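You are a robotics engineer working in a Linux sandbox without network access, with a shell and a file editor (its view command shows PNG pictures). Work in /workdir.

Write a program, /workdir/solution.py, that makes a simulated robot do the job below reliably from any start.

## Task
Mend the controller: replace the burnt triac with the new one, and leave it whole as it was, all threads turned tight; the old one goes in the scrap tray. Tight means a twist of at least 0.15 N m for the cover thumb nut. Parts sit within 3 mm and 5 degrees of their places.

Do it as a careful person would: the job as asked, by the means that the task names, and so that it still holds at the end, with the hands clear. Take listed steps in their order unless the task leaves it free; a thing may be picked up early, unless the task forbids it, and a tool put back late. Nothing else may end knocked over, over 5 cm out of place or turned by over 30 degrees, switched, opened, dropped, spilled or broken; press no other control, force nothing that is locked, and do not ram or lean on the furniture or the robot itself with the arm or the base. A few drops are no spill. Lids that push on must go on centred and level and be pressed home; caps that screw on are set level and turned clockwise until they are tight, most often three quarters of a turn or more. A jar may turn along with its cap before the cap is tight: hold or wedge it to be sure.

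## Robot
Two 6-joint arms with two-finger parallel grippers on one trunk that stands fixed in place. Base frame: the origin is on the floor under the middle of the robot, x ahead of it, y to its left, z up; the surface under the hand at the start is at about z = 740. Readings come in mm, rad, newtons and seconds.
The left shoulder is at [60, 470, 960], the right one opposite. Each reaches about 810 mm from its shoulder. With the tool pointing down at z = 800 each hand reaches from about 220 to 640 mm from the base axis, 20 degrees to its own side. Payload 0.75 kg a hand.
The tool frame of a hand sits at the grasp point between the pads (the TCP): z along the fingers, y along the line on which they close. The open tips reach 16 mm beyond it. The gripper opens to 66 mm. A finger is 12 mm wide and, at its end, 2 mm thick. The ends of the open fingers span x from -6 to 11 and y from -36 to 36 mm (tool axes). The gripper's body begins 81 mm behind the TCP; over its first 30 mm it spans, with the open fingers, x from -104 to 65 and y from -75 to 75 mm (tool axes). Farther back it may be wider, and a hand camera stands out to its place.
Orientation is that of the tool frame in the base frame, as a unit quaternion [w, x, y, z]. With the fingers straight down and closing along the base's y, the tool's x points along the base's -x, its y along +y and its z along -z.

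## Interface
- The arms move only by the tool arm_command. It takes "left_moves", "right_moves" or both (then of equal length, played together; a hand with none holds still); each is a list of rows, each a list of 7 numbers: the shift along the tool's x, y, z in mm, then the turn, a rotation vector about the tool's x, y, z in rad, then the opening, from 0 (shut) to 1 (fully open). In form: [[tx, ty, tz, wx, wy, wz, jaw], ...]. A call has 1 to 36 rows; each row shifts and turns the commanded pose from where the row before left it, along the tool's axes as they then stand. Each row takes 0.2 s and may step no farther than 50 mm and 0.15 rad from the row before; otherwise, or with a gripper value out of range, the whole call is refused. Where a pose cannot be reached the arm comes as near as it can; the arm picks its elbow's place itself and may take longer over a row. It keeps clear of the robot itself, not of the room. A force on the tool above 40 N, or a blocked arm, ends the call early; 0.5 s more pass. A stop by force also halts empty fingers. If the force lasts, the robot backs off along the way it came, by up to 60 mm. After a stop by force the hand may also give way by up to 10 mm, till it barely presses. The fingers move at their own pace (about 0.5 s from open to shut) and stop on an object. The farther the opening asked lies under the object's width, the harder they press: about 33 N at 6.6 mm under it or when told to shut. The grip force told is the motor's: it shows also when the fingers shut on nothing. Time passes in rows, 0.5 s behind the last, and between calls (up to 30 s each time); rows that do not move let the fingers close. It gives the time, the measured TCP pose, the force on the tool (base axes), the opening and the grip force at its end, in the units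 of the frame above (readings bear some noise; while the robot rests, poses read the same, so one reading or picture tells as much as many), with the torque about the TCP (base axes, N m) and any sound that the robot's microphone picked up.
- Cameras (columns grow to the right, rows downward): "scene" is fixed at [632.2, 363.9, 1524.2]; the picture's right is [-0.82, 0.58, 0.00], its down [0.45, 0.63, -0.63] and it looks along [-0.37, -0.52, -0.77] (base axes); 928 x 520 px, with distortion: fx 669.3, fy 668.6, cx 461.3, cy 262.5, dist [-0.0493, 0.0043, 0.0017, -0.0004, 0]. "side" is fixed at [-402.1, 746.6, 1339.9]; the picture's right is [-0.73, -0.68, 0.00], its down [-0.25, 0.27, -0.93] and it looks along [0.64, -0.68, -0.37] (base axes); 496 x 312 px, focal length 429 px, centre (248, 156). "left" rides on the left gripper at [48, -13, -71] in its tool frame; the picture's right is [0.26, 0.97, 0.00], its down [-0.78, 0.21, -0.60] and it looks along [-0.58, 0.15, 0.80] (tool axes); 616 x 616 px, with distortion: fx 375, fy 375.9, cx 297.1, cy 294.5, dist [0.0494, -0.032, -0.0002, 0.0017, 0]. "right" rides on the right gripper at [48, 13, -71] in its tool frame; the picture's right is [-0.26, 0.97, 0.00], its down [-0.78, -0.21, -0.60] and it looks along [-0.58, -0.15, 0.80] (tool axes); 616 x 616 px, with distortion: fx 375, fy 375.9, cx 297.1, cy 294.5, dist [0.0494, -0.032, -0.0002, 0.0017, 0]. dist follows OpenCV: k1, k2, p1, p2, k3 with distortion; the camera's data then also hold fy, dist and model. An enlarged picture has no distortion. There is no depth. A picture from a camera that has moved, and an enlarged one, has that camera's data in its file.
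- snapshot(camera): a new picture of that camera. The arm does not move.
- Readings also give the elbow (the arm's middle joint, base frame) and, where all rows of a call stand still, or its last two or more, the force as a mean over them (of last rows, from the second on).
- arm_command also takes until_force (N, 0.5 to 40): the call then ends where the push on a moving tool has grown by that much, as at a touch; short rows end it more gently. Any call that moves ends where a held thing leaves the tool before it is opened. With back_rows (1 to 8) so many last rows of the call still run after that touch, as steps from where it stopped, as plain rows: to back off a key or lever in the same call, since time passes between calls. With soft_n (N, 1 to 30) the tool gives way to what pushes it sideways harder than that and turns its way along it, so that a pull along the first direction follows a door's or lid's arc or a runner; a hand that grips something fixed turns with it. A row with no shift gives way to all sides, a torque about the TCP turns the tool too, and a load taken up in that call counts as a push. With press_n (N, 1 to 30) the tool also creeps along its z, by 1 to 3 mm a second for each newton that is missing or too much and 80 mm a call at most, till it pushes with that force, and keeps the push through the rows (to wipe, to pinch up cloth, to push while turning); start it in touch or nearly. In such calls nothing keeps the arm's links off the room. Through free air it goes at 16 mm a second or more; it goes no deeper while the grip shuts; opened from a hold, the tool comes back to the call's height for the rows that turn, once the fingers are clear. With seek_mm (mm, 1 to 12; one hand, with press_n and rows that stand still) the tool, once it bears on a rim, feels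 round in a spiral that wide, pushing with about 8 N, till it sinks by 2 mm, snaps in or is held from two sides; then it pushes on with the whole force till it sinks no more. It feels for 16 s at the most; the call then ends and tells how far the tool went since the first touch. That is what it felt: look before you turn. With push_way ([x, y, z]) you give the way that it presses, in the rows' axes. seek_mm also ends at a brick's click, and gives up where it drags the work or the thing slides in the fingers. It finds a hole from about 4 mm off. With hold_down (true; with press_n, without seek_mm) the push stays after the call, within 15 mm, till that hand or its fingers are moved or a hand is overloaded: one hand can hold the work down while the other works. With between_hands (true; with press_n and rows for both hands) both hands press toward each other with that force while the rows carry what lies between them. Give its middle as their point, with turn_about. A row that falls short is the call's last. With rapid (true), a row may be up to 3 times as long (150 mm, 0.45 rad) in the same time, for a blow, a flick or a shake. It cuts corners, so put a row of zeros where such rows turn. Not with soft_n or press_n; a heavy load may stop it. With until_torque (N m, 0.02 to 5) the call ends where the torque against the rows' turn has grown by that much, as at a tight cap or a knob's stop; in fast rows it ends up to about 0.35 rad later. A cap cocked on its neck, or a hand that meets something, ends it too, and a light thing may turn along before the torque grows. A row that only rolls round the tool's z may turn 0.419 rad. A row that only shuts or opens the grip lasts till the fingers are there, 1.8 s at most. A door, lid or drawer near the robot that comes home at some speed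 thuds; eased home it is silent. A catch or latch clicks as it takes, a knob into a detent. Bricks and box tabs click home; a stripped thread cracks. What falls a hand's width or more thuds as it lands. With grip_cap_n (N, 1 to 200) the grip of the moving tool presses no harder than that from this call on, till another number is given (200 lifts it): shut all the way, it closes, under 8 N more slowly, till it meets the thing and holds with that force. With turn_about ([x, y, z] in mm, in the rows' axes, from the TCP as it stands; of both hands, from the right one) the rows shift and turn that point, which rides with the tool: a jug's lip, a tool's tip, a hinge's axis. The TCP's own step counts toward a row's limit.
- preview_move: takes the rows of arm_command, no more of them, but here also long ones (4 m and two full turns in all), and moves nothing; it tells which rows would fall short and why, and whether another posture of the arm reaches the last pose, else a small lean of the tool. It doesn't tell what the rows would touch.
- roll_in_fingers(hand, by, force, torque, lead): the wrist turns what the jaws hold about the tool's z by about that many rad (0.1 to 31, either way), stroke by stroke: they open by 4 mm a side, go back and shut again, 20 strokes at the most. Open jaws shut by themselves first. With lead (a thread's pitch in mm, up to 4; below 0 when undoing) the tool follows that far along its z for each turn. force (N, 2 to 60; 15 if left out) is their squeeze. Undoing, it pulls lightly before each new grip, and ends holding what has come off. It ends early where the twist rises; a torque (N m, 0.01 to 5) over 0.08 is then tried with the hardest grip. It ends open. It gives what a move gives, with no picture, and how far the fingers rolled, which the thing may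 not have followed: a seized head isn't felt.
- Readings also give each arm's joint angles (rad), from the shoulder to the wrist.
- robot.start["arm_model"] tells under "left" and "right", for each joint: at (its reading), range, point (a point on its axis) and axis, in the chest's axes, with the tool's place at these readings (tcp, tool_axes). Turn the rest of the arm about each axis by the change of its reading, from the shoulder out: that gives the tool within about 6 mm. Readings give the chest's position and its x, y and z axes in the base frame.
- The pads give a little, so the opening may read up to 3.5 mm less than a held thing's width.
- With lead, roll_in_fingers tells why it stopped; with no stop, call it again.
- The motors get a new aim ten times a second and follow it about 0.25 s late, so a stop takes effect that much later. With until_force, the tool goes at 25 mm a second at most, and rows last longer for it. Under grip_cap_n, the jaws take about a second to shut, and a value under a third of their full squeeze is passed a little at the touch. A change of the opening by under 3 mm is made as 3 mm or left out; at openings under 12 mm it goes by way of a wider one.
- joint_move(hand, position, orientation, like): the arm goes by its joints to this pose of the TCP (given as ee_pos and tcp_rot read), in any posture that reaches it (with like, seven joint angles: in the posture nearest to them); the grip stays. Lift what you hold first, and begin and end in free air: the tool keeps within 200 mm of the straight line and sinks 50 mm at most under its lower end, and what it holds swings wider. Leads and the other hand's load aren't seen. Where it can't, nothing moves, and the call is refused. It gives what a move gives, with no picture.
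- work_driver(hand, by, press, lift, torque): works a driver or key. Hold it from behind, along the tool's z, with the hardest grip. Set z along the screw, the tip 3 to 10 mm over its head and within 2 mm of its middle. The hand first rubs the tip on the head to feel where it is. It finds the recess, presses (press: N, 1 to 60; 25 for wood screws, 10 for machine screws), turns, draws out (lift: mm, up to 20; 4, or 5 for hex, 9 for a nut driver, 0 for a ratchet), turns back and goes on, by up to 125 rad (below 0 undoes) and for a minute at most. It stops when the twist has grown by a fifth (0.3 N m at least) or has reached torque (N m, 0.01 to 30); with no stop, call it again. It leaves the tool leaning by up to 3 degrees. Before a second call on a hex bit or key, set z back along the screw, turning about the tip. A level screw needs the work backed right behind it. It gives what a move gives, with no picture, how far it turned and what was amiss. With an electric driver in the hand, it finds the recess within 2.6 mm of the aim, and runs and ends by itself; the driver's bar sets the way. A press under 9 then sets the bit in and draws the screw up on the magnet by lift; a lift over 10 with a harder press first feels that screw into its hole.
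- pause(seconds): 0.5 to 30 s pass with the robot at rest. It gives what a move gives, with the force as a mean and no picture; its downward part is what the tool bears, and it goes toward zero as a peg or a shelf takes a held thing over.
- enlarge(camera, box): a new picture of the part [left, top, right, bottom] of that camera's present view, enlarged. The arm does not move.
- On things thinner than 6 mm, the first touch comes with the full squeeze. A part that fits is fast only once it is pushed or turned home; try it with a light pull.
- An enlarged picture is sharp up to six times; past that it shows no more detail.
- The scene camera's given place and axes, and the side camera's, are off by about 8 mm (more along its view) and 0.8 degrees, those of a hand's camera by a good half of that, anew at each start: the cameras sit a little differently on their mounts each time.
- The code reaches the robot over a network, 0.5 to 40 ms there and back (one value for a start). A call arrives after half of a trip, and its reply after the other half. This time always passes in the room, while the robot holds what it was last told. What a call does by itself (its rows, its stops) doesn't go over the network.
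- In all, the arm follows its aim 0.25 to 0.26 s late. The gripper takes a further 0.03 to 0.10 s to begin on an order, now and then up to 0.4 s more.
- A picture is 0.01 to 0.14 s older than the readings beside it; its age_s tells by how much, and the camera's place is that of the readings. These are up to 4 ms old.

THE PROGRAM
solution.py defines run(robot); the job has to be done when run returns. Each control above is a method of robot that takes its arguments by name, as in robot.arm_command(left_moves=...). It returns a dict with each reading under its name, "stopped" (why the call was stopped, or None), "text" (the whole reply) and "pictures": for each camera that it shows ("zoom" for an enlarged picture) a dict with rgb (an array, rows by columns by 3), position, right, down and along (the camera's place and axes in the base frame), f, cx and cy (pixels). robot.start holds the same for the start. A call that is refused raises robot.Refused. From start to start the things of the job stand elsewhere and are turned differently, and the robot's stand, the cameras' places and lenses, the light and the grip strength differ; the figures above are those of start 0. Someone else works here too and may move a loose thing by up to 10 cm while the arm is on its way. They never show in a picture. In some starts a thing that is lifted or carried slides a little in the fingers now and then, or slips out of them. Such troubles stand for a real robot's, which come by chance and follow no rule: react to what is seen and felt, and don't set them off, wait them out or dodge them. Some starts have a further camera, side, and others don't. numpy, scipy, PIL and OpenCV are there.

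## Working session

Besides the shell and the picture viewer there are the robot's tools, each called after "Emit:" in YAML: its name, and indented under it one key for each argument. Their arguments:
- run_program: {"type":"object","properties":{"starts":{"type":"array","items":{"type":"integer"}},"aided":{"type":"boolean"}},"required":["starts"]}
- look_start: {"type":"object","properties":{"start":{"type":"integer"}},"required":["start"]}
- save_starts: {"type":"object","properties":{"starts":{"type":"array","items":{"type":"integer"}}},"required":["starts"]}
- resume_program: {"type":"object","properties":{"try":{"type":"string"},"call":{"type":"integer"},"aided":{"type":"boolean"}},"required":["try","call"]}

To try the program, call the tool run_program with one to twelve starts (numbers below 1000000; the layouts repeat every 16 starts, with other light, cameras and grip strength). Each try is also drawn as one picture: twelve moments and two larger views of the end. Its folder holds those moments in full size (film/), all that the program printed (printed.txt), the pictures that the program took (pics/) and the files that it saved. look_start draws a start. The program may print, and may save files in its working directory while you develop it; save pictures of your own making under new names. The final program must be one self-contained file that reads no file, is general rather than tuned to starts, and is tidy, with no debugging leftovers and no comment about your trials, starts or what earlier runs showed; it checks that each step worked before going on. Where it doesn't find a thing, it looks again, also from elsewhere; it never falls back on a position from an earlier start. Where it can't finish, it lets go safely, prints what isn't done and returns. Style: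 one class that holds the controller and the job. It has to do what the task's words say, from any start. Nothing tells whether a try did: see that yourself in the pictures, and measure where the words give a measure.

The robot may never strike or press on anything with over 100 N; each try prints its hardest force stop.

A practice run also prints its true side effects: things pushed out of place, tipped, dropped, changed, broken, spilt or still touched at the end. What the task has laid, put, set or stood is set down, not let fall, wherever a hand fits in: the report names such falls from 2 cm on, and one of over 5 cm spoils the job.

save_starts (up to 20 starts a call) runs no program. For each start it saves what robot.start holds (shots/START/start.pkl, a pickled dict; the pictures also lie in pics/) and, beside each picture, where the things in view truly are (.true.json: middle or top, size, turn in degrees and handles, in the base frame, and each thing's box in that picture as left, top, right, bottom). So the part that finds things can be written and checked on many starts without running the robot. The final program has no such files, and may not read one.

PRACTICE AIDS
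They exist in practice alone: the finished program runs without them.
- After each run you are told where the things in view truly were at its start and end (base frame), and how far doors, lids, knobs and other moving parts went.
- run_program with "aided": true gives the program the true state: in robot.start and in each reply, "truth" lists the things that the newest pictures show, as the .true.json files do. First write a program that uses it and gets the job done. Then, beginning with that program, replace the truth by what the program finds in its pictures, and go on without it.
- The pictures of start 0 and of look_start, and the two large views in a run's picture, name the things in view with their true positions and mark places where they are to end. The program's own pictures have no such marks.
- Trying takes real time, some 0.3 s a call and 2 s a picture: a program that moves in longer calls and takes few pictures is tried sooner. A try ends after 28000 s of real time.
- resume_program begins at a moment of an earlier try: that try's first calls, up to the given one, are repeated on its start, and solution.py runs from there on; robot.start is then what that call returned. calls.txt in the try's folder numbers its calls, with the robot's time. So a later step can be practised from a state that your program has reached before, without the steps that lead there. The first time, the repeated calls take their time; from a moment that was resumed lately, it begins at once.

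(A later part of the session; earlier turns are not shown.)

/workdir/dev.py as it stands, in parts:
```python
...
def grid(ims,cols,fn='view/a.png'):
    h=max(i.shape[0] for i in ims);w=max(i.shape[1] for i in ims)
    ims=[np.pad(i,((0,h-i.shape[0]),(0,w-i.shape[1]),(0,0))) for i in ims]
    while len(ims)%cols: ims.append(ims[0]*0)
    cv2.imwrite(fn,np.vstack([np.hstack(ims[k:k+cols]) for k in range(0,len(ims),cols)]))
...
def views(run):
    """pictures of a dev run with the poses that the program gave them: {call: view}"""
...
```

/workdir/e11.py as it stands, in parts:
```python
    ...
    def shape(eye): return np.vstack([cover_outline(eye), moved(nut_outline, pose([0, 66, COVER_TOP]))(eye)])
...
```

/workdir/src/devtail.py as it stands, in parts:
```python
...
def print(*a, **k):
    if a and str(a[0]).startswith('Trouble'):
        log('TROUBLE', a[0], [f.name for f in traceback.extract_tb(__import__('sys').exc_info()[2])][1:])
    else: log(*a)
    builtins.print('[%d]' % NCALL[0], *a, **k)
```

Emit:
run_program:
  starts: [0,2,3,4,5,7,8,9,10,11,12,13]
  aided: true

```text
start 0: the program ran to its end; ended at 798 s after 598 calls; force stops 0; side effects: none; picture: runs/032_start0/film.png
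truly, at the start (base frame, mm): cream cover middle [444.0, -97.0, 790.0], turned -90.0 degrees; triac middle [312.0, 59.0, 759.0], turned 140.0 degrees; cover thumb nut middle [444.0, -31.0, 801.0], turned -90.0 degrees; cover thumb nut middle [444.0, -163.0, 801.0], turned -90.0 degrees; black controller knob middle [444.0, -123.0, 807.0], turned -90.0 degrees; scrap tray top [412.0, 108.0, 755.0], turned -8.0 degrees; scrap tray middle [412.0, 108.0, 760.0], turned -8.0 degrees; controller housing middle [444.0, -97.0, 781.0], turned -90.0 degrees; green project board middle [399.0, -97.0, 751.0], turned -90.0 degrees; controller leaflet middle [648.0, -118.0, 873.0], turned -90.0 degrees
truly, at the end (base frame, mm): cream cover middle [438.0, -100.0, 790.0], turned -89.0 degrees; triac middle [438.0, -70.0, 772.0], turned -89.0 degrees; cover thumb nut middle [438.0, -34.0, 801.0], turned -61.0 degrees; cover thumb nut middle [440.0, -166.0, 801.0], turned -67.0 degrees; black controller knob middle [439.0, -126.0, 807.0], turned -87.0 degrees; burnt triac middle [413.0, 112.0, 766.0], turned -89.0 degrees; scrap tray top [412.0, 108.0, 755.0], turned -8.0 degrees; scrap tray middle [412.0, 108.0, 760.0], turned -8.0 degrees; controller housing middle [439.0, -100.0, 781.0], turned -89.0 degrees; green project board middle [399.0, -96.0, 751.0], turned -90.0 degrees; controller leaflet middle [648.0, -118.0, 873.0], turned -90.0 degrees; blue t-shirt middle [603.0, 434.0, 786.0], its own corners (two of the hem, then the upper outer ends) [[561.0, 336.0, 742.0], [579.0, 368.0, 741.0], [642.0, 337.0, 770.0], [629.0, 338.0, 744.0]], the middle of its top edge [624.0, 493.0, 819.0], 12% lying open
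[598] ALL DONE

start 2: the program ran to its end; ended at 821 s after 615 calls; force stops 0; side effects: none; picture: runs/032_start2/film.png
truly, at the start (base frame, mm): cream cover middle [444.0, -47.0, 790.0], turned -90.0 degrees; triac middle [292.0, 87.0, 759.0], turned -49.0 degrees; cover thumb nut middle [444.0, 19.0, 801.0], turned -90.0 degrees; cover thumb nut middle [444.0, -113.0, 801.0], turned -90.0 degrees; black controller knob middle [444.0, -73.0, 807.0], turned -90.0 degrees; scrap tray top [449.0, 158.0, 755.0], turned -90.0 degrees; scrap tray middle [449.0, 158.0, 760.0], turned -90.0 degrees; controller housing middle [444.0, -47.0, 781.0], turned -90.0 degrees; green project board middle [399.0, -47.0, 751.0], turned -90.0 degrees; controller leaflet middle [705.0, -39.0, 873.0], turned -81.0 degrees
truly, at the end (base frame, mm): cream cover middle [439.0, -49.0, 790.0], turned -89.0 degrees; triac middle [438.0, -19.0, 772.0], turned -89.0 degrees; cover thumb nut middle [438.0, 17.0, 801.0], turned -95.0 degrees; cover thumb nut middle [439.0, -115.0, 801.0], turned -78.0 degrees; black controller knob middle [439.0, -75.0, 807.0], turned -90.0 degrees; burnt triac middle [450.0, 158.0, 766.0], turned -91.0 degrees; scrap tray top [449.0, 158.0, 755.0], turned -90.0 degrees; scrap tray middle [449.0, 158.0, 760.0], turned -90.0 degrees; controller housing middle [438.0, -49.0, 781.0], turned -89.0 degrees; green project board middle [400.0, -46.0, 751.0], turned -90.0 degrees; blue t-shirt middle [603.0, 484.0, 786.0], its own corners (two of the hem, then the upper outer ends) [[561.0, 386.0, 742.0], [579.0, 418.0, 741.0], [642.0, 387.0, 770.0], [629.0, 388.0, 744.0]], the middle of its top edge [624.0, 543.0, 819.0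], 12% lying open
[439] Trouble: the right nut is not between the fingers.
[615] ALL DONE

start 3: the program ran to its end; ended at 842 s after 640 calls; force stops 0; side effects: none; picture: runs/032_start3/film.png
truly, at the start (base frame, mm): cream cover middle [444.0, -97.0, 790.0], turned -90.0 degrees; triac middle [303.0, 65.0, 759.0], turned 28.0 degrees; cover thumb nut middle [444.0, -31.0, 801.0], turned -90.0 degrees; cover thumb nut middle [444.0, -163.0, 801.0], turned -90.0 degrees; black controller knob middle [444.0, -123.0, 807.0], turned -90.0 degrees; scrap tray top [449.0, 108.0, 755.0], turned -90.0 degrees; scrap tray middle [449.0, 108.0, 760.0], turned -90.0 degrees; controller housing middle [444.0, -97.0, 781.0], turned -90.0 degrees; green project board middle [399.0, -97.0, 751.0], turned -90.0 degrees; controller leaflet middle [697.0, -98.0, 873.0], turned -95.0 degrees; blue t-shirt middle [603.0, 434.0, 786.0], its own corners (two of the hem, then the upper outer ends) [[561.0, 336.0, 742.0], [579.0, 368.0, 741.0], [642.0, 337.0, 770.0], [629.0, 338.0, 744.0]], the middle of its top edge [624.0, 493.0, 819.0], 12% lying open
truly, at the end (base frame, mm): cream cover middle [440.0, -103.0, 790.0], turned -89.0 degrees; triac middle [440.0, -74.0, 772.0], turned -90.0 degrees; cover thumb nut middle [440.0, -38.0, 801.0], turned -67.0 degrees; cover thumb nut middle [441.0, -170.0, 801.0], turned 89.0 degrees; black controller knob middle [440.0, -130.0, 807.0], turned 85.0 degrees; burnt triac middle [451.0, 109.0, 766.0], turned -91.0 degrees; scrap tray top [449.0, 108.0, 755.0], turned -90.0 degrees; scrap tray middle [449.0, 108.0, 760.0], turned -90.0 degrees; controller housing middle [440.0, -104.0, 781.0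], turned -90.0 degrees; green project board middle [400.0, -96.0, 751.0], turned -90.0 degrees; blue t-shirt middle [603.0, 434.0, 786.0], its own corners (two of the hem, then the upper outer ends) [[561.0, 336.0, 742.0], [579.0, 368.0, 741.0], [642.0, 337.0, 770.0], [629.0, 338.0, 744.0]], the middle of its top edge [624.0, 493.0, 819.0], 12% lying open; controller leaflet middle [697.0, -98.0, 873.0], turned -95.0 degrees
[89] Trouble: the knob has slipped out of the fingers.
[585] Trouble: the knob is not where it was.
[640] ALL DONE

start 4: the program ran to its end; ended at 916 s after 608 calls; force stops 0; side effects: mend box was pushed out of place; mend nut1 is still touched; picture: runs/032_start4/film.png
truly, at the start (base frame, mm): cream cover middle [444.0, -97.0, 790.0], turned -90.0 degrees; triac middle [333.0, 64.0, 759.0], turned 139.0 degrees; cover thumb nut middle [444.0, -31.0, 801.0], turned -90.0 degrees; cover thumb nut middle [444.0, -163.0, 801.0], turned -90.0 degrees; black controller knob middle [444.0, -123.0, 807.0], turned -90.0 degrees; scrap tray top [493.0, 51.0, 755.0], turned -171.0 degrees; scrap tray middle [493.0, 51.0, 760.0], turned -171.0 degrees; controller housing middle [444.0, -97.0, 781.0], turned -90.0 degrees; green project board middle [399.0, -97.0, 751.0], turned -90.0 degrees; controller leaflet middle [705.0, -77.0, 873.0], turned -87.0 degrees
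truly, at the end (base frame, mm): cream cover middle [392.0, -103.0, 790.0], turned -95.0 degrees; triac middle [394.0, -72.0, 772.0], turned -95.0 degrees; cover thumb nut middle [318.0, -286.0, 757.0], turned -96.0 degrees; cover thumb nut middle [386.0, -167.0, 811.0], turned 33.0 degrees; black controller knob middle [345.0, -275.0, 760.0], turned -88.0 degrees; burnt triac middle [494.0, 50.0, 766.0], turned -97.0 degrees; scrap tray top [493.0, 51.0, 755.0], turned -171.0 degrees; controller housing middle [391.0, -102.0, 781.0], turned -95.0 degrees; green project board middle [400.0, -97.0, 751.0], turned -90.0 degrees; scrap tray middle [493.0, 51.0, 760.0], turned -171.0 degrees; controller leaflet middle [705.0, -77.0, 873.0], turned -87.0 degrees; blue t-shirt middle [603.0, 435.0, 786.0], its own corners (two of the hem, then the upper outer ends) [[560.0, 337.0, 742.0], [578.0, 368.0, 741.0], [642.0, 338.0, 770.0], [628.0, 339.0, 744.0]], the middle of its top edge [624.0, 493.0, 819.0], 12% lying open
[385] Trouble: the right nut is not between the fingers.
[392] Trouble: the right nut is not where it was.
[464] Trouble: the right nut is not between the fingers.
[572] Trouble: the right nut is not between the fingers.
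[579] Trouble: the right nut is not where it was.
[607] Trouble: the right nut sits askew in the fingers.
[608] NOT DONE screw the right nut on

start 5: the program ran to its end; ended at 814 s after 609 calls; force stops 0; side effects: none; picture: runs/032_start5/film.png
truly, at the start (base frame, mm): cream cover middle [444.0, -47.0, 790.0], turned -90.0 degrees; triac middle [336.0, 100.0, 759.0], turned -79.0 degrees; cover thumb nut middle [444.0, 19.0, 801.0], turned -90.0 degrees; cover thumb nut middle [444.0, -113.0, 801.0], turned -90.0 degrees; black controller knob middle [444.0, -73.0, 807.0], turned -90.0 degrees; scrap tray top [427.0, 127.0, 755.0], turned -170.0 degrees; scrap tray middle [427.0, 127.0, 760.0], turned -170.0 degrees; controller housing middle [444.0, -47.0, 781.0], turned -90.0 degrees; green project board middle [399.0, -47.0, 751.0], turned -90.0 degrees
truly, at the end (base frame, mm): cream cover middle [440.0, -50.0, 790.0], turned -89.0 degrees; triac middle [439.0, -21.0, 772.0], turned -90.0 degrees; cover thumb nut middle [439.0, 15.0, 801.0], turned -66.0 degrees; cover thumb nut middle [440.0, -117.0, 801.0], turned -61.0 degrees; black controller knob middle [440.0, -77.0, 807.0], turned -90.0 degrees; burnt triac middle [427.0, 127.0, 766.0], turned -87.0 degrees; scrap tray top [427.0, 127.0, 755.0], turned -170.0 degrees; scrap tray middle [427.0, 127.0, 760.0], turned -170.0 degrees; controller housing middle [439.0, -51.0, 781.0], turned -90.0 degrees; green project board middle [400.0, -47.0, 751.0], turned -90.0 degrees; blue t-shirt middle [603.0, 484.0, 786.0], its own corners (two of the hem, then the upper outer ends) [[561.0, 386.0, 742.0], [579.0, 418.0, 741.0], [642.0, 387.0, 770.0], [629.0,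 388.0, 744.0]], the middle of its top edge [624.0, 543.0, 819.0], 12% lying open
[609] ALL DONE

start 7: the program ran to its end; ended at 782 s after 589 calls; force stops 0; side effects: none; picture: runs/032_start7/film.png
truly, at the start (base frame, mm): cream cover middle [444.0, -47.0, 790.0], turned -90.0 degrees; triac middle [292.0, 121.0, 759.0], turned -110.0 degrees; cover thumb nut middle [444.0, 19.0, 801.0], turned -90.0 degrees; cover thumb nut middle [444.0, -113.0, 801.0], turned -90.0 degrees; black controller knob middle [444.0, -73.0, 807.0], turned -90.0 degrees; scrap tray top [478.0, 117.0, 755.0], turned 125.0 degrees; scrap tray middle [478.0, 117.0, 760.0], turned 125.0 degrees; controller housing middle [444.0, -47.0, 781.0], turned -90.0 degrees; green project board middle [399.0, -47.0, 751.0], turned -90.0 degrees; controller leaflet middle [668.0, -35.0, 873.0], turned -92.0 degrees
truly, at the end (base frame, mm): cream cover middle [442.0, -51.0, 790.0], turned -90.0 degrees; triac middle [442.0, -21.0, 772.0], turned -90.0 degrees; cover thumb nut middle [442.0, 15.0, 801.0], turned -59.0 degrees; cover thumb nut middle [443.0, -117.0, 801.0], turned -99.0 degrees; black controller knob middle [442.0, -77.0, 807.0], turned -89.0 degrees; burnt triac middle [479.0, 115.0, 766.0], turned -99.0 degrees; scrap tray top [478.0, 117.0, 755.0], turned 125.0 degrees; scrap tray middle [478.0, 117.0, 760.0], turned 125.0 degrees; controller housing middle [442.0, -51.0, 781.0], turned -90.0 degrees; green project board middle [400.0, -46.0, 751.0], turned -90.0 degrees; blue t-shirt middle [603.0, 484.0, 786.0], its own corners (two of the hem, then the upper outer ends) [[561.0, 386.0, 742.0], [579.0, 418.0, 741.0], [642.0, 387.0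, 770.0], [629.0, 388.0, 744.0]], the middle of its top edge [624.0, 543.0, 819.0], 12% lying open; controller leaflet middle [668.0, -35.0, 873.0], turned -92.0 degrees
[589] ALL DONE

start 8: the program ran to its end; ended at 811 s after 612 calls; force stops 0; side effects: none; picture: runs/032_start8/film.png
truly, at the start (base frame, mm): cream cover middle [444.0, -97.0, 790.0], turned -90.0 degrees; triac middle [301.0, 94.0, 759.0], turned -178.0 degrees; cover thumb nut middle [444.0, -31.0, 801.0], turned -90.0 degrees; cover thumb nut middle [444.0, -163.0, 801.0], turned -90.0 degrees; black controller knob middle [444.0, -123.0, 807.0], turned -90.0 degrees; scrap tray top [407.0, 101.0, 755.0], turned 23.0 degrees; scrap tray middle [407.0, 101.0, 760.0], turned 23.0 degrees; controller housing middle [444.0, -97.0, 781.0], turned -90.0 degrees; green project board middle [399.0, -97.0, 751.0], turned -90.0 degrees; controller leaflet middle [722.0, -104.0, 873.0], turned -91.0 degrees
truly, at the end (base frame, mm): cream cover middle [437.0, -99.0, 790.0], turned -89.0 degrees; triac middle [436.0, -70.0, 772.0], turned -90.0 degrees; cover thumb nut middle [436.0, -34.0, 801.0], turned -73.0 degrees; cover thumb nut middle [437.0, -166.0, 801.0], turned -67.0 degrees; black controller knob middle [437.0, -126.0, 807.0], turned -90.0 degrees; burnt triac middle [408.0, 100.0, 766.0], turned -91.0 degrees; scrap tray top [407.0, 101.0, 755.0], turned 23.0 degrees; scrap tray middle [407.0, 101.0, 760.0], turned 23.0 degrees; controller housing middle [437.0, -100.0, 781.0], turned -89.0 degrees; green project board middle [400.0, -96.0, 751.0], turned -90.0 degrees; blue t-shirt middle [603.0, 434.0, 786.0], its own corners (two of the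 hem, then the upper outer ends) [[561.0, 336.0, 742.0], [579.0, 368.0, 741.0], [642.0, 337.0, 770.0], [629.0, 338.0, 744.0]], the middle of its top edge [624.0, 493.0, 819.0], 12% lying open; controller leaflet middle [722.0, -104.0, 873.0], turned -91.0 degrees
[612] ALL DONE

start 9: the program ran to its end; ended at 805 s after 597 calls; force stops 0; side effects: none; picture: runs/032_start9/film.png
truly, at the start (base frame, mm): cream cover middle [444.0, -97.0, 790.0], turned -90.0 degrees; triac middle [309.0, 38.0, 759.0], turned -66.0 degrees; cover thumb nut middle [444.0, -31.0, 801.0], turned -90.0 degrees; cover thumb nut middle [444.0, -163.0, 801.0], turned -90.0 degrees; black controller knob middle [444.0, -123.0, 807.0], turned -90.0 degrees; scrap tray top [394.0, 75.0, 755.0], turned -13.0 degrees; scrap tray middle [394.0, 75.0, 760.0], turned -13.0 degrees; green project board middle [399.0, -97.0, 751.0], turned -90.0 degrees; controller housing middle [444.0, -97.0, 781.0], turned -90.0 degrees
truly, at the end (base frame, mm): cream cover middle [441.0, -102.0, 790.0], turned -90.0 degrees; triac middle [440.0, -72.0, 772.0], turned -90.0 degrees; cover thumb nut middle [440.0, -36.0, 801.0], turned -73.0 degrees; cover thumb nut middle [441.0, -168.0, 801.0], turned -66.0 degrees; black controller knob middle [440.0, -128.0, 807.0], turned -89.0 degrees; burnt triac middle [396.0, 74.0, 766.0], turned -93.0 degrees; scrap tray top [394.0, 75.0, 755.0], turned -13.0 degrees; scrap tray middle [394.0, 75.0, 760.0], turned -13.0 degrees; controller housing middle [440.0, -102.0, 781.0], turned -90.0 degrees; green project board middle [400.0, -96.0, 751.0], turned -90.0 degrees; blue t-shirt middle [603.0, 434.0, 786.0], its own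 corners (two of the hem, then the upper outer ends) [[561.0, 336.0, 742.0], [579.0, 368.0, 741.0], [642.0, 337.0, 770.0], [629.0, 338.0, 744.0]], the middle of its top edge [624.0, 493.0, 819.0], 12% lying open
[542] Trouble: the knob is not where it was.
[597] ALL DONE

start 10: the program ran to its end; ended at 228 s after 187 calls; force stops 0; side effects: mend box was pushed out of place; picture: runs/032_start10/film.png
truly, at the start (base frame, mm): cream cover middle [444.0, -97.0, 790.0], turned -90.0 degrees; triac middle [354.0, 81.0, 759.0], turned 124.0 degrees; cover thumb nut middle [444.0, -31.0, 801.0], turned -90.0 degrees; cover thumb nut middle [444.0, -163.0, 801.0], turned -90.0 degrees; black controller knob middle [444.0, -123.0, 807.0], turned -90.0 degrees; scrap tray top [449.0, 108.0, 755.0], turned -90.0 degrees; controller housing middle [444.0, -97.0, 781.0], turned -90.0 degrees; scrap tray middle [449.0, 108.0, 760.0], turned -90.0 degrees; green project board middle [399.0, -97.0, 751.0], turned -90.0 degrees; controller leaflet middle [711.0, -108.0, 873.0], turned -84.0 degrees
truly, at the end (base frame, mm): cream cover middle [384.0, -114.0, 790.0], turned -74.0 degrees; triac middle [354.0, 81.0, 759.0], turned 124.0 degrees; cover thumb nut middle [366.0, -51.0, 801.0], turned -74.0 degrees; cover thumb nut middle [401.0, -178.0, 807.0], turned 6.0 degrees; black controller knob middle [319.0, -209.0, 760.0], turned -89.0 degrees; scrap tray top [449.0, 108.0, 755.0], turned -90.0 degrees; controller housing middle [384.0, -114.0, 781.0], turned -74.0 degrees; green project board middle [399.0, -97.0, 751.0], turned -90.0 degrees; scrap tray middle [449.0, 108.0, 760.0], turned -90.0 degrees; controller leaflet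 middle [711.0, -108.0, 873.0], turned -84.0 degrees; blue t-shirt middle [603.0, 435.0, 786.0], its own corners (two of the hem, then the upper outer ends) [[560.0, 337.0, 742.0], [578.0, 368.0, 741.0], [642.0, 338.0, 770.0], [628.0, 339.0, 744.0]], the middle of its top edge [624.0, 493.0, 819.0], 12% lying open
[161] Trouble: the right nut has slipped.
[166] Trouble: the right nut has slipped.
[171] Trouble: the right nut has slipped.
[176] Trouble: the right nut has slipped.
[181] Trouble: the right nut has slipped.
[186] Trouble: the right nut has slipped.
[187] NOT DONE unscrew the right nut

start 11: the program ran to its end; ended at 855 s after 655 calls; force stops 0; side effects: none; picture: runs/032_start11/film.png
truly, at the start (base frame, mm): cream cover middle [444.0, -47.0, 790.0], turned -90.0 degrees; triac middle [307.0, 110.0, 759.0], turned -100.0 degrees; cover thumb nut middle [444.0, 19.0, 801.0], turned -90.0 degrees; cover thumb nut middle [444.0, -113.0, 801.0], turned -90.0 degrees; black controller knob middle [444.0, -73.0, 807.0], turned -90.0 degrees; scrap tray top [449.0, 158.0, 755.0], turned -90.0 degrees; controller housing middle [444.0, -47.0, 781.0], turned -90.0 degrees; green project board middle [399.0, -47.0, 751.0], turned -90.0 degrees; scrap tray middle [449.0, 158.0, 760.0], turned -90.0 degrees; controller leaflet middle [691.0, -39.0, 873.0], turned -80.0 degrees
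truly, at the end (base frame, mm): cream cover middle [437.0, -46.0, 790.0], turned -89.0 degrees; triac middle [436.0, -17.0, 772.0], turned -90.0 degrees; cover thumb nut middle [436.0, 19.0, 801.0], turned -13.0 degrees; cover thumb nut middle [438.0, -113.0, 801.0], turned -67.0 degrees; black controller knob middle [437.0, -73.0, 807.0], turned -6.0 degrees; burnt triac middle [449.0, 157.0, 766.0], turned -91.0 degrees; scrap tray top [449.0, 158.0, 755.0], turned -90.0 degrees; scrap tray middle [449.0, 158.0, 760.0], turned -90.0 degrees; controller housing middle [437.0, -47.0, 781.0], turned -89.0 degrees; green project board middle [399.0, -46.0, 751.0], turned -90.0 degrees; blue t-shirt middle [603.0, 484.0, 786.0], its own corners (two of the hem, then the upper outer ends) [[561.0, 386.0, 742.0], [579.0, 418.0, 741.0], [642.0, 387.0, 770.0], [629.0, 388.0, 744.0]], the middle of its top edge [624.0, 543.0, 819.0], 12% lying open; controller leaflet middle [691.0, -39.0, 873.0], turned -80.0 degrees
[217] Trouble: the left nut has slipped out of the fingers.
[454] Trouble: the right nut is not between the fingers.
[592] Trouble: the knob is not where it was.
[655] ALL DONE

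start 12: the program ran to its end; ended at 806 s after 606 calls; force stops 0; side effects: none; picture: runs/032_start12/film.png
truly, at the start (base frame, mm): cream cover middle [444.0, -47.0, 790.0], turned -90.0 degrees; triac middle [304.0, 71.0, 759.0], turned -17.0 degrees; cover thumb nut middle [444.0, 19.0, 801.0], turned -90.0 degrees; cover thumb nut middle [444.0, -113.0, 801.0], turned -90.0 degrees; black controller knob middle [444.0, -73.0, 807.0], turned -90.0 degrees; scrap tray top [429.0, 139.0, 755.0], turned -85.0 degrees; scrap tray middle [429.0, 139.0, 760.0], turned -85.0 degrees; controller housing middle [444.0, -47.0, 781.0], turned -90.0 degrees; green project board middle [399.0, -47.0, 751.0], turned -90.0 degrees
truly, at the end (base frame, mm): cream cover middle [444.0, -52.0, 790.0], turned -90.0 degrees; triac middle [443.0, -22.0, 772.0], turned -90.0 degrees; cover thumb nut middle [443.0, 14.0, 801.0], turned -72.0 degrees; cover thumb nut middle [444.0, -118.0, 801.0], turned -68.0 degrees; black controller knob middle [444.0, -78.0, 807.0], turned -90.0 degrees; burnt triac middle [431.0, 137.0, 766.0], turned -90.0 degrees; scrap tray top [429.0, 139.0, 755.0], turned -85.0 degrees; scrap tray middle [429.0, 139.0, 760.0], turned -85.0 degrees; controller housing middle [444.0, -52.0, 781.0], turned -90.0 degrees; green project board middle [400.0, -46.0, 751.0], turned -90.0 degrees; blue t-shirt middle [603.0, 484.0, 786.0], its own corners (two of the hem, then the upper outer ends) [[561.0, 386.0, 742.0], [579.0, 418.0, 741.0], [642.0, 387.0, 770.0], [629.0, 388.0, 744.0]], the middle of its top edge [624.0, 543.0, 819.0], 12% lying open
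[236] Trouble: the cover has slipped out of the fingers.
[606] ALL DONE

start 13: the program ran to its end; ended at 818 s after 585 calls; force stops 0; side effects: none; picture: runs/032_start13/film.png
truly, at the start (base frame, mm): cream cover middle [444.0, -97.0, 790.0], turned -90.0 degrees; triac middle [299.0, 47.0, 759.0], turned 54.0 degrees; cover thumb nut middle [444.0, -31.0, 801.0], turned -90.0 degrees; cover thumb nut middle [444.0, -163.0, 801.0], turned -90.0 degrees; black controller knob middle [444.0, -123.0, 807.0], turned -90.0 degrees; scrap tray top [435.0, 87.0, 755.0], turned -4.0 degrees; controller housing middle [444.0, -97.0, 781.0], turned -90.0 degrees; green project board middle [399.0, -97.0, 751.0], turned -90.0 degrees; scrap tray middle [435.0, 87.0, 760.0], turned -4.0 degrees; controller leaflet middle [693.0, -85.0, 873.0], turned -91.0 degrees
truly, at the end (base frame, mm): cream cover middle [439.0, -100.0, 790.0], turned -90.0 degrees; triac middle [439.0, -71.0, 772.0], turned -90.0 degrees; cover thumb nut middle [439.0, -35.0, 801.0], turned -66.0 degrees; cover thumb nut middle [440.0, -167.0, 801.0], turned -69.0 degrees; black controller knob middle [440.0, -127.0, 807.0], turned -89.0 degrees; burnt triac middle [436.0, 86.0, 766.0], turned -91.0 degrees; scrap tray top [435.0, 87.0, 755.0], turned -4.0 degrees; scrap tray middle [435.0, 87.0, 760.0], turned -4.0 degrees; controller housing middle [439.0, -101.0, 781.0], turned -90.0 degrees; green project board middle [400.0, -97.0, 751.0], turned -90.0 degrees; controller leaflet middle [693.0, -85.0, 873.0], turned -91.0 degrees
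[585] ALL DONE
```

```bash
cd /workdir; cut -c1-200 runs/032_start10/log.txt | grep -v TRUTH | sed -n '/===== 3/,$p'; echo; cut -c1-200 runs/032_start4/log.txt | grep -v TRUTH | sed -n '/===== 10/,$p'
```

```text
[62] ===== 3 pull the knob off
[65] controller 0.849 0.476 [ 0.68 -5.18 -0.08 -0.58  0.04  0.6 ]
[70] controller 0.716 0.672 [ 0.39  6.41 -0.49  0.43 -0.16 -1.01]
[75] gripped 32.300
[78] !!  ['heard: pop']
[78] pulled 6 5.254 [-1.2 -0.6 -2.9] 32.300
[83] controller 0.933 0.537 [-0.64 -1.11  0.36  0.1  -0.35  0.49]
[85] hold knob 0.754 0.762 [-0.42 -0.18 -2.69 -0.06  1.31 -0.02]
[87] put knob [ 0.45 -1.4   0.33  0.21 -0.13 -0.  ]
[91] CHECKPOINT s04 t 98.300
[91] ===== 4 unscrew the right nut
[93] controller 0.925 0.856 [-1.11 -0.66 -0.51 -0.11 -0.19  0.45]
[99] settled 3 [-1.1  -0.33 -0.55  3.63  7.55  3.06]
[102] stroke -5.691 5.691 [ 0.11 -0.04 -0.04] 22.800
[108] stroke -5.686 11.377 [ 0.11 -0.07 -0.05] 22.800
[114] stroke -5.693 17.070 [ 0.05  0.04 -0.12] 22.400
[119] settled 3 [ 1.28  0.18 -0.71  3.42 -7.22 -1.52]
[122] stroke -5.697 22.767 [-0.11 -0.12 -0.04] 22.400
[128] stroke -5.687 28.454 [-0.03 -0.15 -0.03] 22.400
[136] stroke -5.688 34.142 [ 0.   -0.16 -0.01] 22.400
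[144] stroke -5.688 39.830 [ 0.01 -0.06  0.  ] 22.800
[147] comes off 2478 0.24272268 0.22253205 6.862
[154] !! stopped in row 7 (right hand): the held thing left the tool; the commanded  []
[154] stroke -2.511 42.341 [-0.01 -0.08  0.03] 0.000
[157] comes off 2530 0.13727991 0.18909666 7.753
[161] hold right nut 0.000 0.000 [0. 0. 0. 0. 0. 0.]
[161] TROUBLE Trouble: the right nut has slipped. ['<lambda>', 'unscrew', 'lay_aside', 'park', 'put_down', 'hover_with', 'check_hold']
[166] hold right nut 0.000 0.000 [0. 0. 0. 0. 0. 0.]
[166] TROUBLE Trouble: the right nut has slipped. ['recover', 'free_hands', 'park', 'put_down', 'hover_with', 'check_hold']
[171] hold right nut 0.000 0.000 [0. 0. 0. 0. 0. 0.]
[171] TROUBLE Trouble: the right nut has slipped. ['recover', 'free_hands', 'park', 'put_down', 'hover_with', 'check_hold']
[176] hold right nut 0.000 0.000 [0. 0. 0. 0. 0. 0.]
[176] TROUBLE Trouble: the right nut has slipped. ['recover', 'free_hands', 'park', 'put_down', 'hover_with', 'check_hold']
[181] hold right nut 0.000 0.000 [0. 0. 0. 0. 0. 0.]
[181] TROUBLE Trouble: the right nut has slipped. ['recover', 'free_hands', 'park', 'put_down', 'hover_with', 'check_hold']
[186] hold right nut 0.000 0.000 [0. 0. 0. 0. 0. 0.]
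[186] TROUBLE Trouble: the right nut has slipped. ['recover', 'free_hands', 'park', 'put_down', 'hover_with', 'check_hold']
[187] NOT DONE unscrew the right nut

[358] ===== 10 screw the right nut on
[360] sight right nut 0.798 1.000 [ 0.18  0.08  1.3   0.03 -0.03 -0.  ]
[365] gripped 22.400
[368] hold right nut 0.928 0.821 [ 0.87  0.06  0.28  0.08  0.4  -0.01]
[369] controller 0.995 0.681 [ 0.12 -0.12 -0.12 -0.2  -0.16 -0.  ]
[371] hold right nut 0.942 0.821 [ 0.03  0.02 -0.06 -0.04  0.03 -0.  ]
[372] controller 0.944 0.660 [-0.   -0.46 -0.39 -0.18 -0.15  0.03]
[375] settled 3 [-0.68  0.57  1.08 13.95 -1.08 -3.03]
[375] lined up [ 0.68 -0.57  9.92 -0.8   0.06  0.17] [ 1.8   0.09 12.1 ]
[376] touch [ 1.54  0.2   6.96 -0.13 -0.1   0.25]
[377] stroke 3.568 33.432 [-0.04  0.01  0.07] 22.400
[383] settled 3 [-1.23 -0.83 -0.6   2.99 -7.03  3.72]
[385] TROUBLE Trouble: the right nut is not between the fingers. ['<lambda>', 'screw_on', 'regrip_nut']
[392] sight right nut 0.038 0.929 [-11.04   9.03   0.2   -0.    -0.    -0.  ]
[392] TROUBLE Trouble: the right nut is not where it was. ['<lambda>', 'screw_on', 'start_nut', 'take', 'find_again']
[400]   spot right nut [ 356.56 -214.41  756.33] 13.723 23.558 0.619 1.000
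[403]   spot right nut [ 192.82 -408.72  756.33] 8.429 37.764 0.045 0.798
[406]   spot right nut [ 358.14 -209.05  756.33] 22.906 23.112 0.619 1.000
[409]   spot right nut [ 276.09 -434.56  756.33] 17.840 26.891 0.000 1.000
[410]   spot right nut [ 363.23 -215.86  756.33] 6.725 13.859 0.190 0.750
[413]   spot right nut [ 361.35 -211.19  756.33] 17.275 23.241 0.646 0.774
[418]   spot right nut [ 194.49 -246.66  756.33] 5.904 48.616 0.094 0.762
[419]   spot right nut [ 357.99 -209.13  756.33] 22.732 23.637 0.631 1.000
[420]   spot right nut [ 193.36 -297.57  756.33] 7.387 13.569 0.088 0.679
[422] found right nut [ 354.48 -207.69  758.  ] [-0.  0. -0.]
[425] sight right nut 0.560 1.000 [ 3.46 -3.36 -0.7  -0.1   0.07  0.  ]
[433] gripped 22.700
[436] hold right nut 0.493 0.845 [-1.84  0.1  -0.12  0.05 -0.71 -0.01]
[437] controller 0.991 0.690 [-0.57 -0.62  0.1  -0.17 -0.16 -0.66]
[439] hold right nut 0.529 0.833 [ 1.44  0.27  1.44  0.14 -2.01 -0.05]
[440] controller 0.980 0.613 [ 0.03 -0.05 -0.18 -0.24 -0.13 -0.01]
[443] settled 3 [ -0.83   0.16   0.29 -27.91  26.3   -3.15]
[443] lined up [ 0.83 -0.16 10.71  1.59 -1.5   0.18] [ 1.94  0.38 14.71]
[444] touch [ 1.08  0.15  5.26 -0.06  0.15  0.12]
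[445] stroke 3.528 33.472 [-0.1   0.11  0.02] 22.700
[451] stroke 5.690 27.782 [0.05 0.   0.  ] 22.400
[457] stroke 5.681 22.101 [-0.1   0.07  0.06] 22.400
[462] settled 3 [  1.25  -0.09  -0.98   6.23 -16.36   3.92]
[464] TROUBLE Trouble: the right nut is not between the fingers. ['<lambda>', 'screw_on', 'regrip_nut']
[471] controller 0.966 0.807 [ 0.65 -2.09 -0.32 -0.16 -0.22  0.44]
[477] stroke 5.688 16.413 [ 0.04 -0.03 -0.02] 22.100
[483] stroke 5.694 10.719 [-0.02  0.    0.05] 22.400
[491] stroke 5.692 5.027 [ 0.01 -0.03  0.07] 22.700
[500] stroke 5.699 0 [-0.02 -0.05  0.03] 22.700
[507] stroke 5.702 0 [-0.06  0.05  0.05] 22.700
[515] stroke 5.709 0 [-0.04  0.01  0.04] 22.100
[522] stroke 5.704 0 [ 0.04 -0.04  0.04] 22.100
[529] stroke 5.711 0 [-0.04 -0.01  0.06] 22.400
[534] settled 3 [ -1.4   -0.51   0.72   4.96 -17.47  11.08]
[538] stroke 5.707 0 [0.01 0.   0.02] 22.400
[545] stroke 5.704 0 [-0.09  0.08  0.06] 22.400
[552] stroke 5.702 0 [ 0.05 -0.06  0.02] 22.400
[561] stroke 5.697 0 [-0.04  0.07  0.04] 22.700
[564] controller 0.980 0.767 [ 0.79 -0.55  0.02 -0.22 -0.21  0.43]
[570] settled 3 [-1.11 -0.26  1.21  0.77  3.2   9.82]
[572] TROUBLE Trouble: the right nut is not between the fingers. ['<lambda>', 'screw_on', 'unscrew', 'regrip_nut']
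[579] sight right nut 0.155 1.000 [-1.26 -5.05 -0.25 -0.    0.01  0.  ]
[579] TROUBLE Trouble: the right nut is not where it was. ['<lambda>', 'screw_on', 'start_nut', 'take', 'find_again']
[587]   spot right nut [ 477.88 -169.4   756.33] 22.435 23.396 0.869 1.000
[588]   spot right nut [455.56  13.11 756.33] 13.906 18.711 0.242 0.393
[588] found right nut [ 473.51 -169.28  758.06] [-0. -0. -0.]
[591] sight right nut 0.857 1.000 [ 2.35 -0.74 -0.51 -0.13 -0.04  0.  ]
[595] settled 2 [ -0.76   2.28   0.81 -12.02  -4.38  -0.3 ]
[599] gripped 22.400
[602] hold right nut 0.918 0.869 [ 1.4  -0.02  0.07  0.15  0.34  0.  ]
[603] controller 0.982 0.666 [ 0.87 -0.61 -0.57 -0.23 -0.18  0.46]
[605] hold right nut 0.945 0.869 [-0.01 -0.02  0.03  0.11  0.03  0.  ]
[606] controller 0.974 0.601 [-0.22  0.1   0.12 -0.21 -0.16  0.04]
[607] lined up [-0.21 -0.02 10.02  0.21  0.51 -0.33] [-1.16 -0.03 13.24]
[607] TROUBLE Trouble: the right nut sits askew in the fingers. ['<lambda>', 'screw_on', 'start_nut']
[608] NOT DONE screw the right nut on
```

```bash
cd /workdir; for s in 0 2 3 4 5 7 8 9 10 11 12 13; do echo "== $s"; grep -A1 'right nut\|left nut' runs/032_start$s/log.txt | grep 'XXXX' ; grep 'comes off' runs/032_start$s/log.txt | awk '{printf "%s %.3f %.3f %s | ", $4,$5,$6,$7} END {print ""}'; sed -n '/===== 10/,/===== 12/p' runs/032_start$s/log.txt | grep 'lined up\|touch\|TROUBLE\|seat ' | cut -c1-120; done
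```

```text
== 0
2540 0.152 0.170 7.145 | 2788 0.063 0.075 7.696 | 
[384] lined up [-0.4  -0.21 10.46 -0.48  0.4   0.13] [ 1.14 -0.15 10.81]
[385] touch [ 0.48 -1.04  6.03 -0.25  0.37 -0.35]
[462] seat right nut 0.893 1.000 [-0.24 -0.56  0.46]
[480] lined up [ 1.04  1.35 11.97 -0.18 -0.14  0.1 ] [ 0.63 -0.   14.26]
[481] touch [0.58 0.08 6.81 0.07 0.01 0.2 ]
[549] seat left nut 0.905 1.000 [ 0.35 -0.78  0.12]
== 2
2590 0.091 0.112 9.346 | 2860 0.072 0.144 6.197 | 
[380] lined up [ 0.64 -0.23 10.38 -0.13 -0.36 -0.17] [ 2.42  0.01 12.72]
[381] touch [ 0.25  0.18  6.55  0.28 -0.12 -0.09]
[439] TROUBLE Trouble: the right nut is not between the fingers. ['<lambda>', 'screw_on', 'tighten', 'regrip_nut']
[478] seat right nut 0.690 1.000 [-0.69  1.92  2.06]
[498] lined up [-0.27 -0.01 11.72 -0.1   0.28 -0.09] [ 1.78 -0.03 14.22]
[499] touch [-0.37 -0.99  7.03 -0.13 -0.16  0.14]
[567] seat left nut 0.905 1.000 [-0.96 -0.65  0.83]
== 3
2444 0.194 0.184 9.336 | 2450 0.065 0.071 9.356 | 2646 0.114 0.149 9.157 | 
[419] lined up [ 0.23 -0.41 10.9  -0.79  0.23  0.01] [ 0.5   0.05 10.76]
[420] touch [0.66 0.34 7.24 0.31 0.03 0.13]
[496] seat right nut 0.869 1.000 [-0.35 -0.49  0.16]
[514] lined up [-0.39 -0.56 11.1  -0.6   0.56  0.06] [ 0.72  0.08 12.69]
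[515] touch [-0.33 -0.17  7.18 -0.    0.12  0.06]
[582] seat left nut 0.881 1.000 [ 0.22 -0.64  0.41]
== 4
2508 0.049 0.109 11.936 | 2666 0.132 0.141 11.107 | 
[375] lined up [ 0.68 -0.57  9.92 -0.8   0.06  0.17] [ 1.8   0.09 12.1 ]
[376] touch [ 1.54  0.2   6.96 -0.13 -0.1   0.25]
[385] TROUBLE Trouble: the right nut is not between the fingers. ['<lambda>', 'screw_on', 'regrip_nut']
[392] TROUBLE Trouble: the right nut is not where it was. ['<lambda>', 'screw_on', 'start_nut', 'take', 'find_again']
[443] lined up [ 0.83 -0.16 10.71  1.59 -1.5   0.18] [ 1.94  0.38 14.71]
[444] touch [ 1.08  0.15  5.26 -0.06  0.15  0.12]
[464] TROUBLE Trouble: the right nut is not between the fingers. ['<lambda>', 'screw_on', 'regrip_nut']
[572] TROUBLE Trouble: the right nut is not between the fingers. ['<lambda>', 'screw_on', 'unscrew', 'regrip_nut']
[579] TROUBLE Trouble: the right nut is not where it was. ['<lambda>', 'screw_on', 'start_nut', 'take', 'find_again']
[607] lined up [-0.21 -0.02 10.02  0.21  0.51 -0.33] [-1.16 -0.03 13.24]
[607] TROUBLE Trouble: the right nut sits askew in the fingers. ['<lambda>', 'screw_on', 'start_nut']
== 5
2450 0.071 0.134 10.558 | 2722 0.084 0.086 8.124 | 
[382] lined up [ 0.61  0.04  9.89  0.06 -0.32  0.18] [ 1.17  0.05 13.93]
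[383] touch [ 0.81 -0.07  7.32  0.25 -0.04 -0.15]
[464] seat right nut 0.893 1.000 [-1.04 -0.77  0.82]
[483] lined up [-0.05 -0.26 12.   -0.57 -0.07 -0.05] [ 1.61  0.02 14.53]
[484] touch [ 0.14  0.43  6.39  0.06 -0.04  0.23]
[562] seat left nut 0.929 1.000 [-0.18 -1.    0.9 ]
== 7
2522 0.136 0.172 10.894 | 2732 0.156 0.163 10.747 | 
[377] lined up [-0.22 -0.83 11.16 -0.57 -0.21 -0.19] [ 2.18  0.05 13.6 ]
[378] touch [ 0.24 -0.64  7.42 -0.02  0.3  -0.27]
[452] seat right nut 0.607 1.000 [-0.28  1.53  2.87]
[469] lined up [ 0.37 -0.35 10.1  -0.34 -0.09 -0.07] [ 1.96  0.02 12.08]
[470] touch [-0.98  0.1   6.85  0.27  0.28  0.29]
[547] seat left nut 0.952 1.000 [-0.59 -0.84  0.78]
== 8
2518 0.060 0.091 9.416 | 2904 0.073 0.101 8.696 | 
[393] lined up [-0.68  0.34 11.21  0.12  0.45  0.13] [ 0.47  0.02 12.5 ]
[394] touch [-0.48 -0.74  6.92 -0.04 -0.08  0.16]
[471] seat right nut 0.857 1.000 [-0.83 -0.09  0.81]
[490] lined up [-0.07 -0.24 12.31 -0.11  0.21 -0.04] [ 0.85  0.06 12.37]
[491] touch [-0.43 -0.48  6.72  0.05 -0.05  0.06]
[565] seat left nut 0.929 1.000 [-0.56 -0.49  1.01]
== 9
2500 0.072 0.129 11.793 | 2716 0.078 0.085 9.041 | 
[368] lined up [-0.03 -0.06 10.39 -0.51  0.01 -0.06] [ 1.66  0.11 14.13]
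[369] touch [ 0.22 -0.48  6.05 -0.24 -0.13 -0.01]
[449] seat right nut 0.905 1.000 [-1.1  -0.28  0.61]
[464] lined up [ 0.41 -0.2  10.88  0.03 -0.02  0.09] [ 1.11  0.12 13.61]
[465] touch [ 0.29 -0.39  6.97  0.03 -0.02 -0.08]
[539] seat left nut 0.869 1.000 [-1.01 -0.47  0.87]
== 10
2478 0.243 0.223 6.862 | 2530 0.137 0.189 7.753 | 
== 11
2516 0.080 0.147 11.759 | 2638 0.108 0.130 8.069 | 
[412] lined up [ 0.17  0.37 11.96 -0.43  0.24 -0.08] [ 1.08  0.07 12.28]
[413] touch [-0.91 -0.77  6.2  -0.06 -0.11 -0.07]
[454] TROUBLE Trouble: the right nut is not between the fingers. ['<lambda>', 'screw_on', 'regrip_nut']
[492] seat right nut 0.619 1.000 [-0.99  2.2   3.17]
[509] lined up [-0.26 -0.1  10.82  0.05  0.68  0.17] [ 0.04  0.15 13.34]
[510] touch [ 0.21 -1.54  6.64 -0.19  0.24 -0.35]
[589] seat left nut 0.905 1.000 [-0.36 -0.81  0.93]
== 12
2588 0.212 0.224 10.061 | 2822 0.107 0.123 9.889 | 
[394] lined up [ 0.11 -0.07 11.58 -0.24 -0.32  0.1 ] [ 1.7  -0.02 14.81]
[395] touch [-0.7  -0.95  6.01 -0.21  0.12  0.11]
[459] seat right nut 0.917 1.000 [-0.79 -0.25  1.08]
[477] lined up [ 0.88  0.87 11.56 -0.14  0.15  0.  ] [ 1.9   0.01 15.57]
[478] touch [ 0.69 -0.16  6.44 -0.06 -0.04 -0.19]
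[556] seat left nut 0.940 1.000 [-0.46 -0.93  0.71]
== 13
2622 0.194 0.197 8.885 | 2652 0.148 0.176 6.824 | 
[389] lined up [ 0.39  0.25 10.78 -0.29  0.12  0.15] [ 1.99  0.05 11.94]
[390] touch [ 0.24  0.1   6.19  0.17 -0.09 -0.08]
[453] seat right nut 0.964 1.000 [-0.45 -0.15  0.63]
[472] lined up [ 0.02  0.34 10.05 -0.14  0.8   0.1 ] [ 1.29  0.11 13.61]
[473] touch [ 1.25 -0.05  6.14  0.1  -0.    0.03]
[542] seat left nut 0.940 1.000 [-0.39 -0.87  0.74]
```

```bash
cd /workdir; cat > pv.py <<'EOF'
# pv.py cols scale run:call ... -> view/a.png
from dev import *
cols,sc=int(sys.argv[1]),float(sys.argv[2]); ims=[]; cache={}
for a in sys.argv[3:]:
    r,ns=a.split(':'); r='runs/'+r.replace('_','_start')
    V=cache.setdefault(r,None) or views(r); cache[r]=V
    for n in ns.split(','):
        im=cv2.imread(V[int(n)]['file']); im=cv2.resize(im,(int(616*sc),int(616*sc*im.shape[0]/im.shape[1])),interpolation=cv2.INTER_AREA)
        cv2.putText(im,a.split(':')[0]+':'+n,(4,14),0,0.5,(0,255,255),1); ims.append(im)
grid(ims,cols)
EOF
python3 -c "
from dev import *
print(sorted(views('runs/032_start4'))[-48:]); print(sorted(views('runs/032_start10')))"; python3 pv.py 4 0.62 032_4:372,406,425,436,440,471,564,591 032_10:145,147,155,157
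```

```text
[314, 315, 327, 328, 334, 336, 345, 346, 357, 360, 368, 369, 371, 372, 392, 399, 400, 402, 403, 405, 406, 408, 409, 410, 412, 413, 415, 417, 418, 419, 420, 422, 425, 436, 437, 439, 440, 471, 564, 579, 586, 587, 588, 591, 602, 603, 605, 606]
[4, 6, 10, 12, 14, 16, 18, 20, 22, 24, 26, 28, 31, 33, 35, 37, 39, 42, 43, 45, 46, 50, 61, 65, 70, 83, 85, 93, 145, 147, 155, 157, 161, 166, 171, 176, 181, 186]
```

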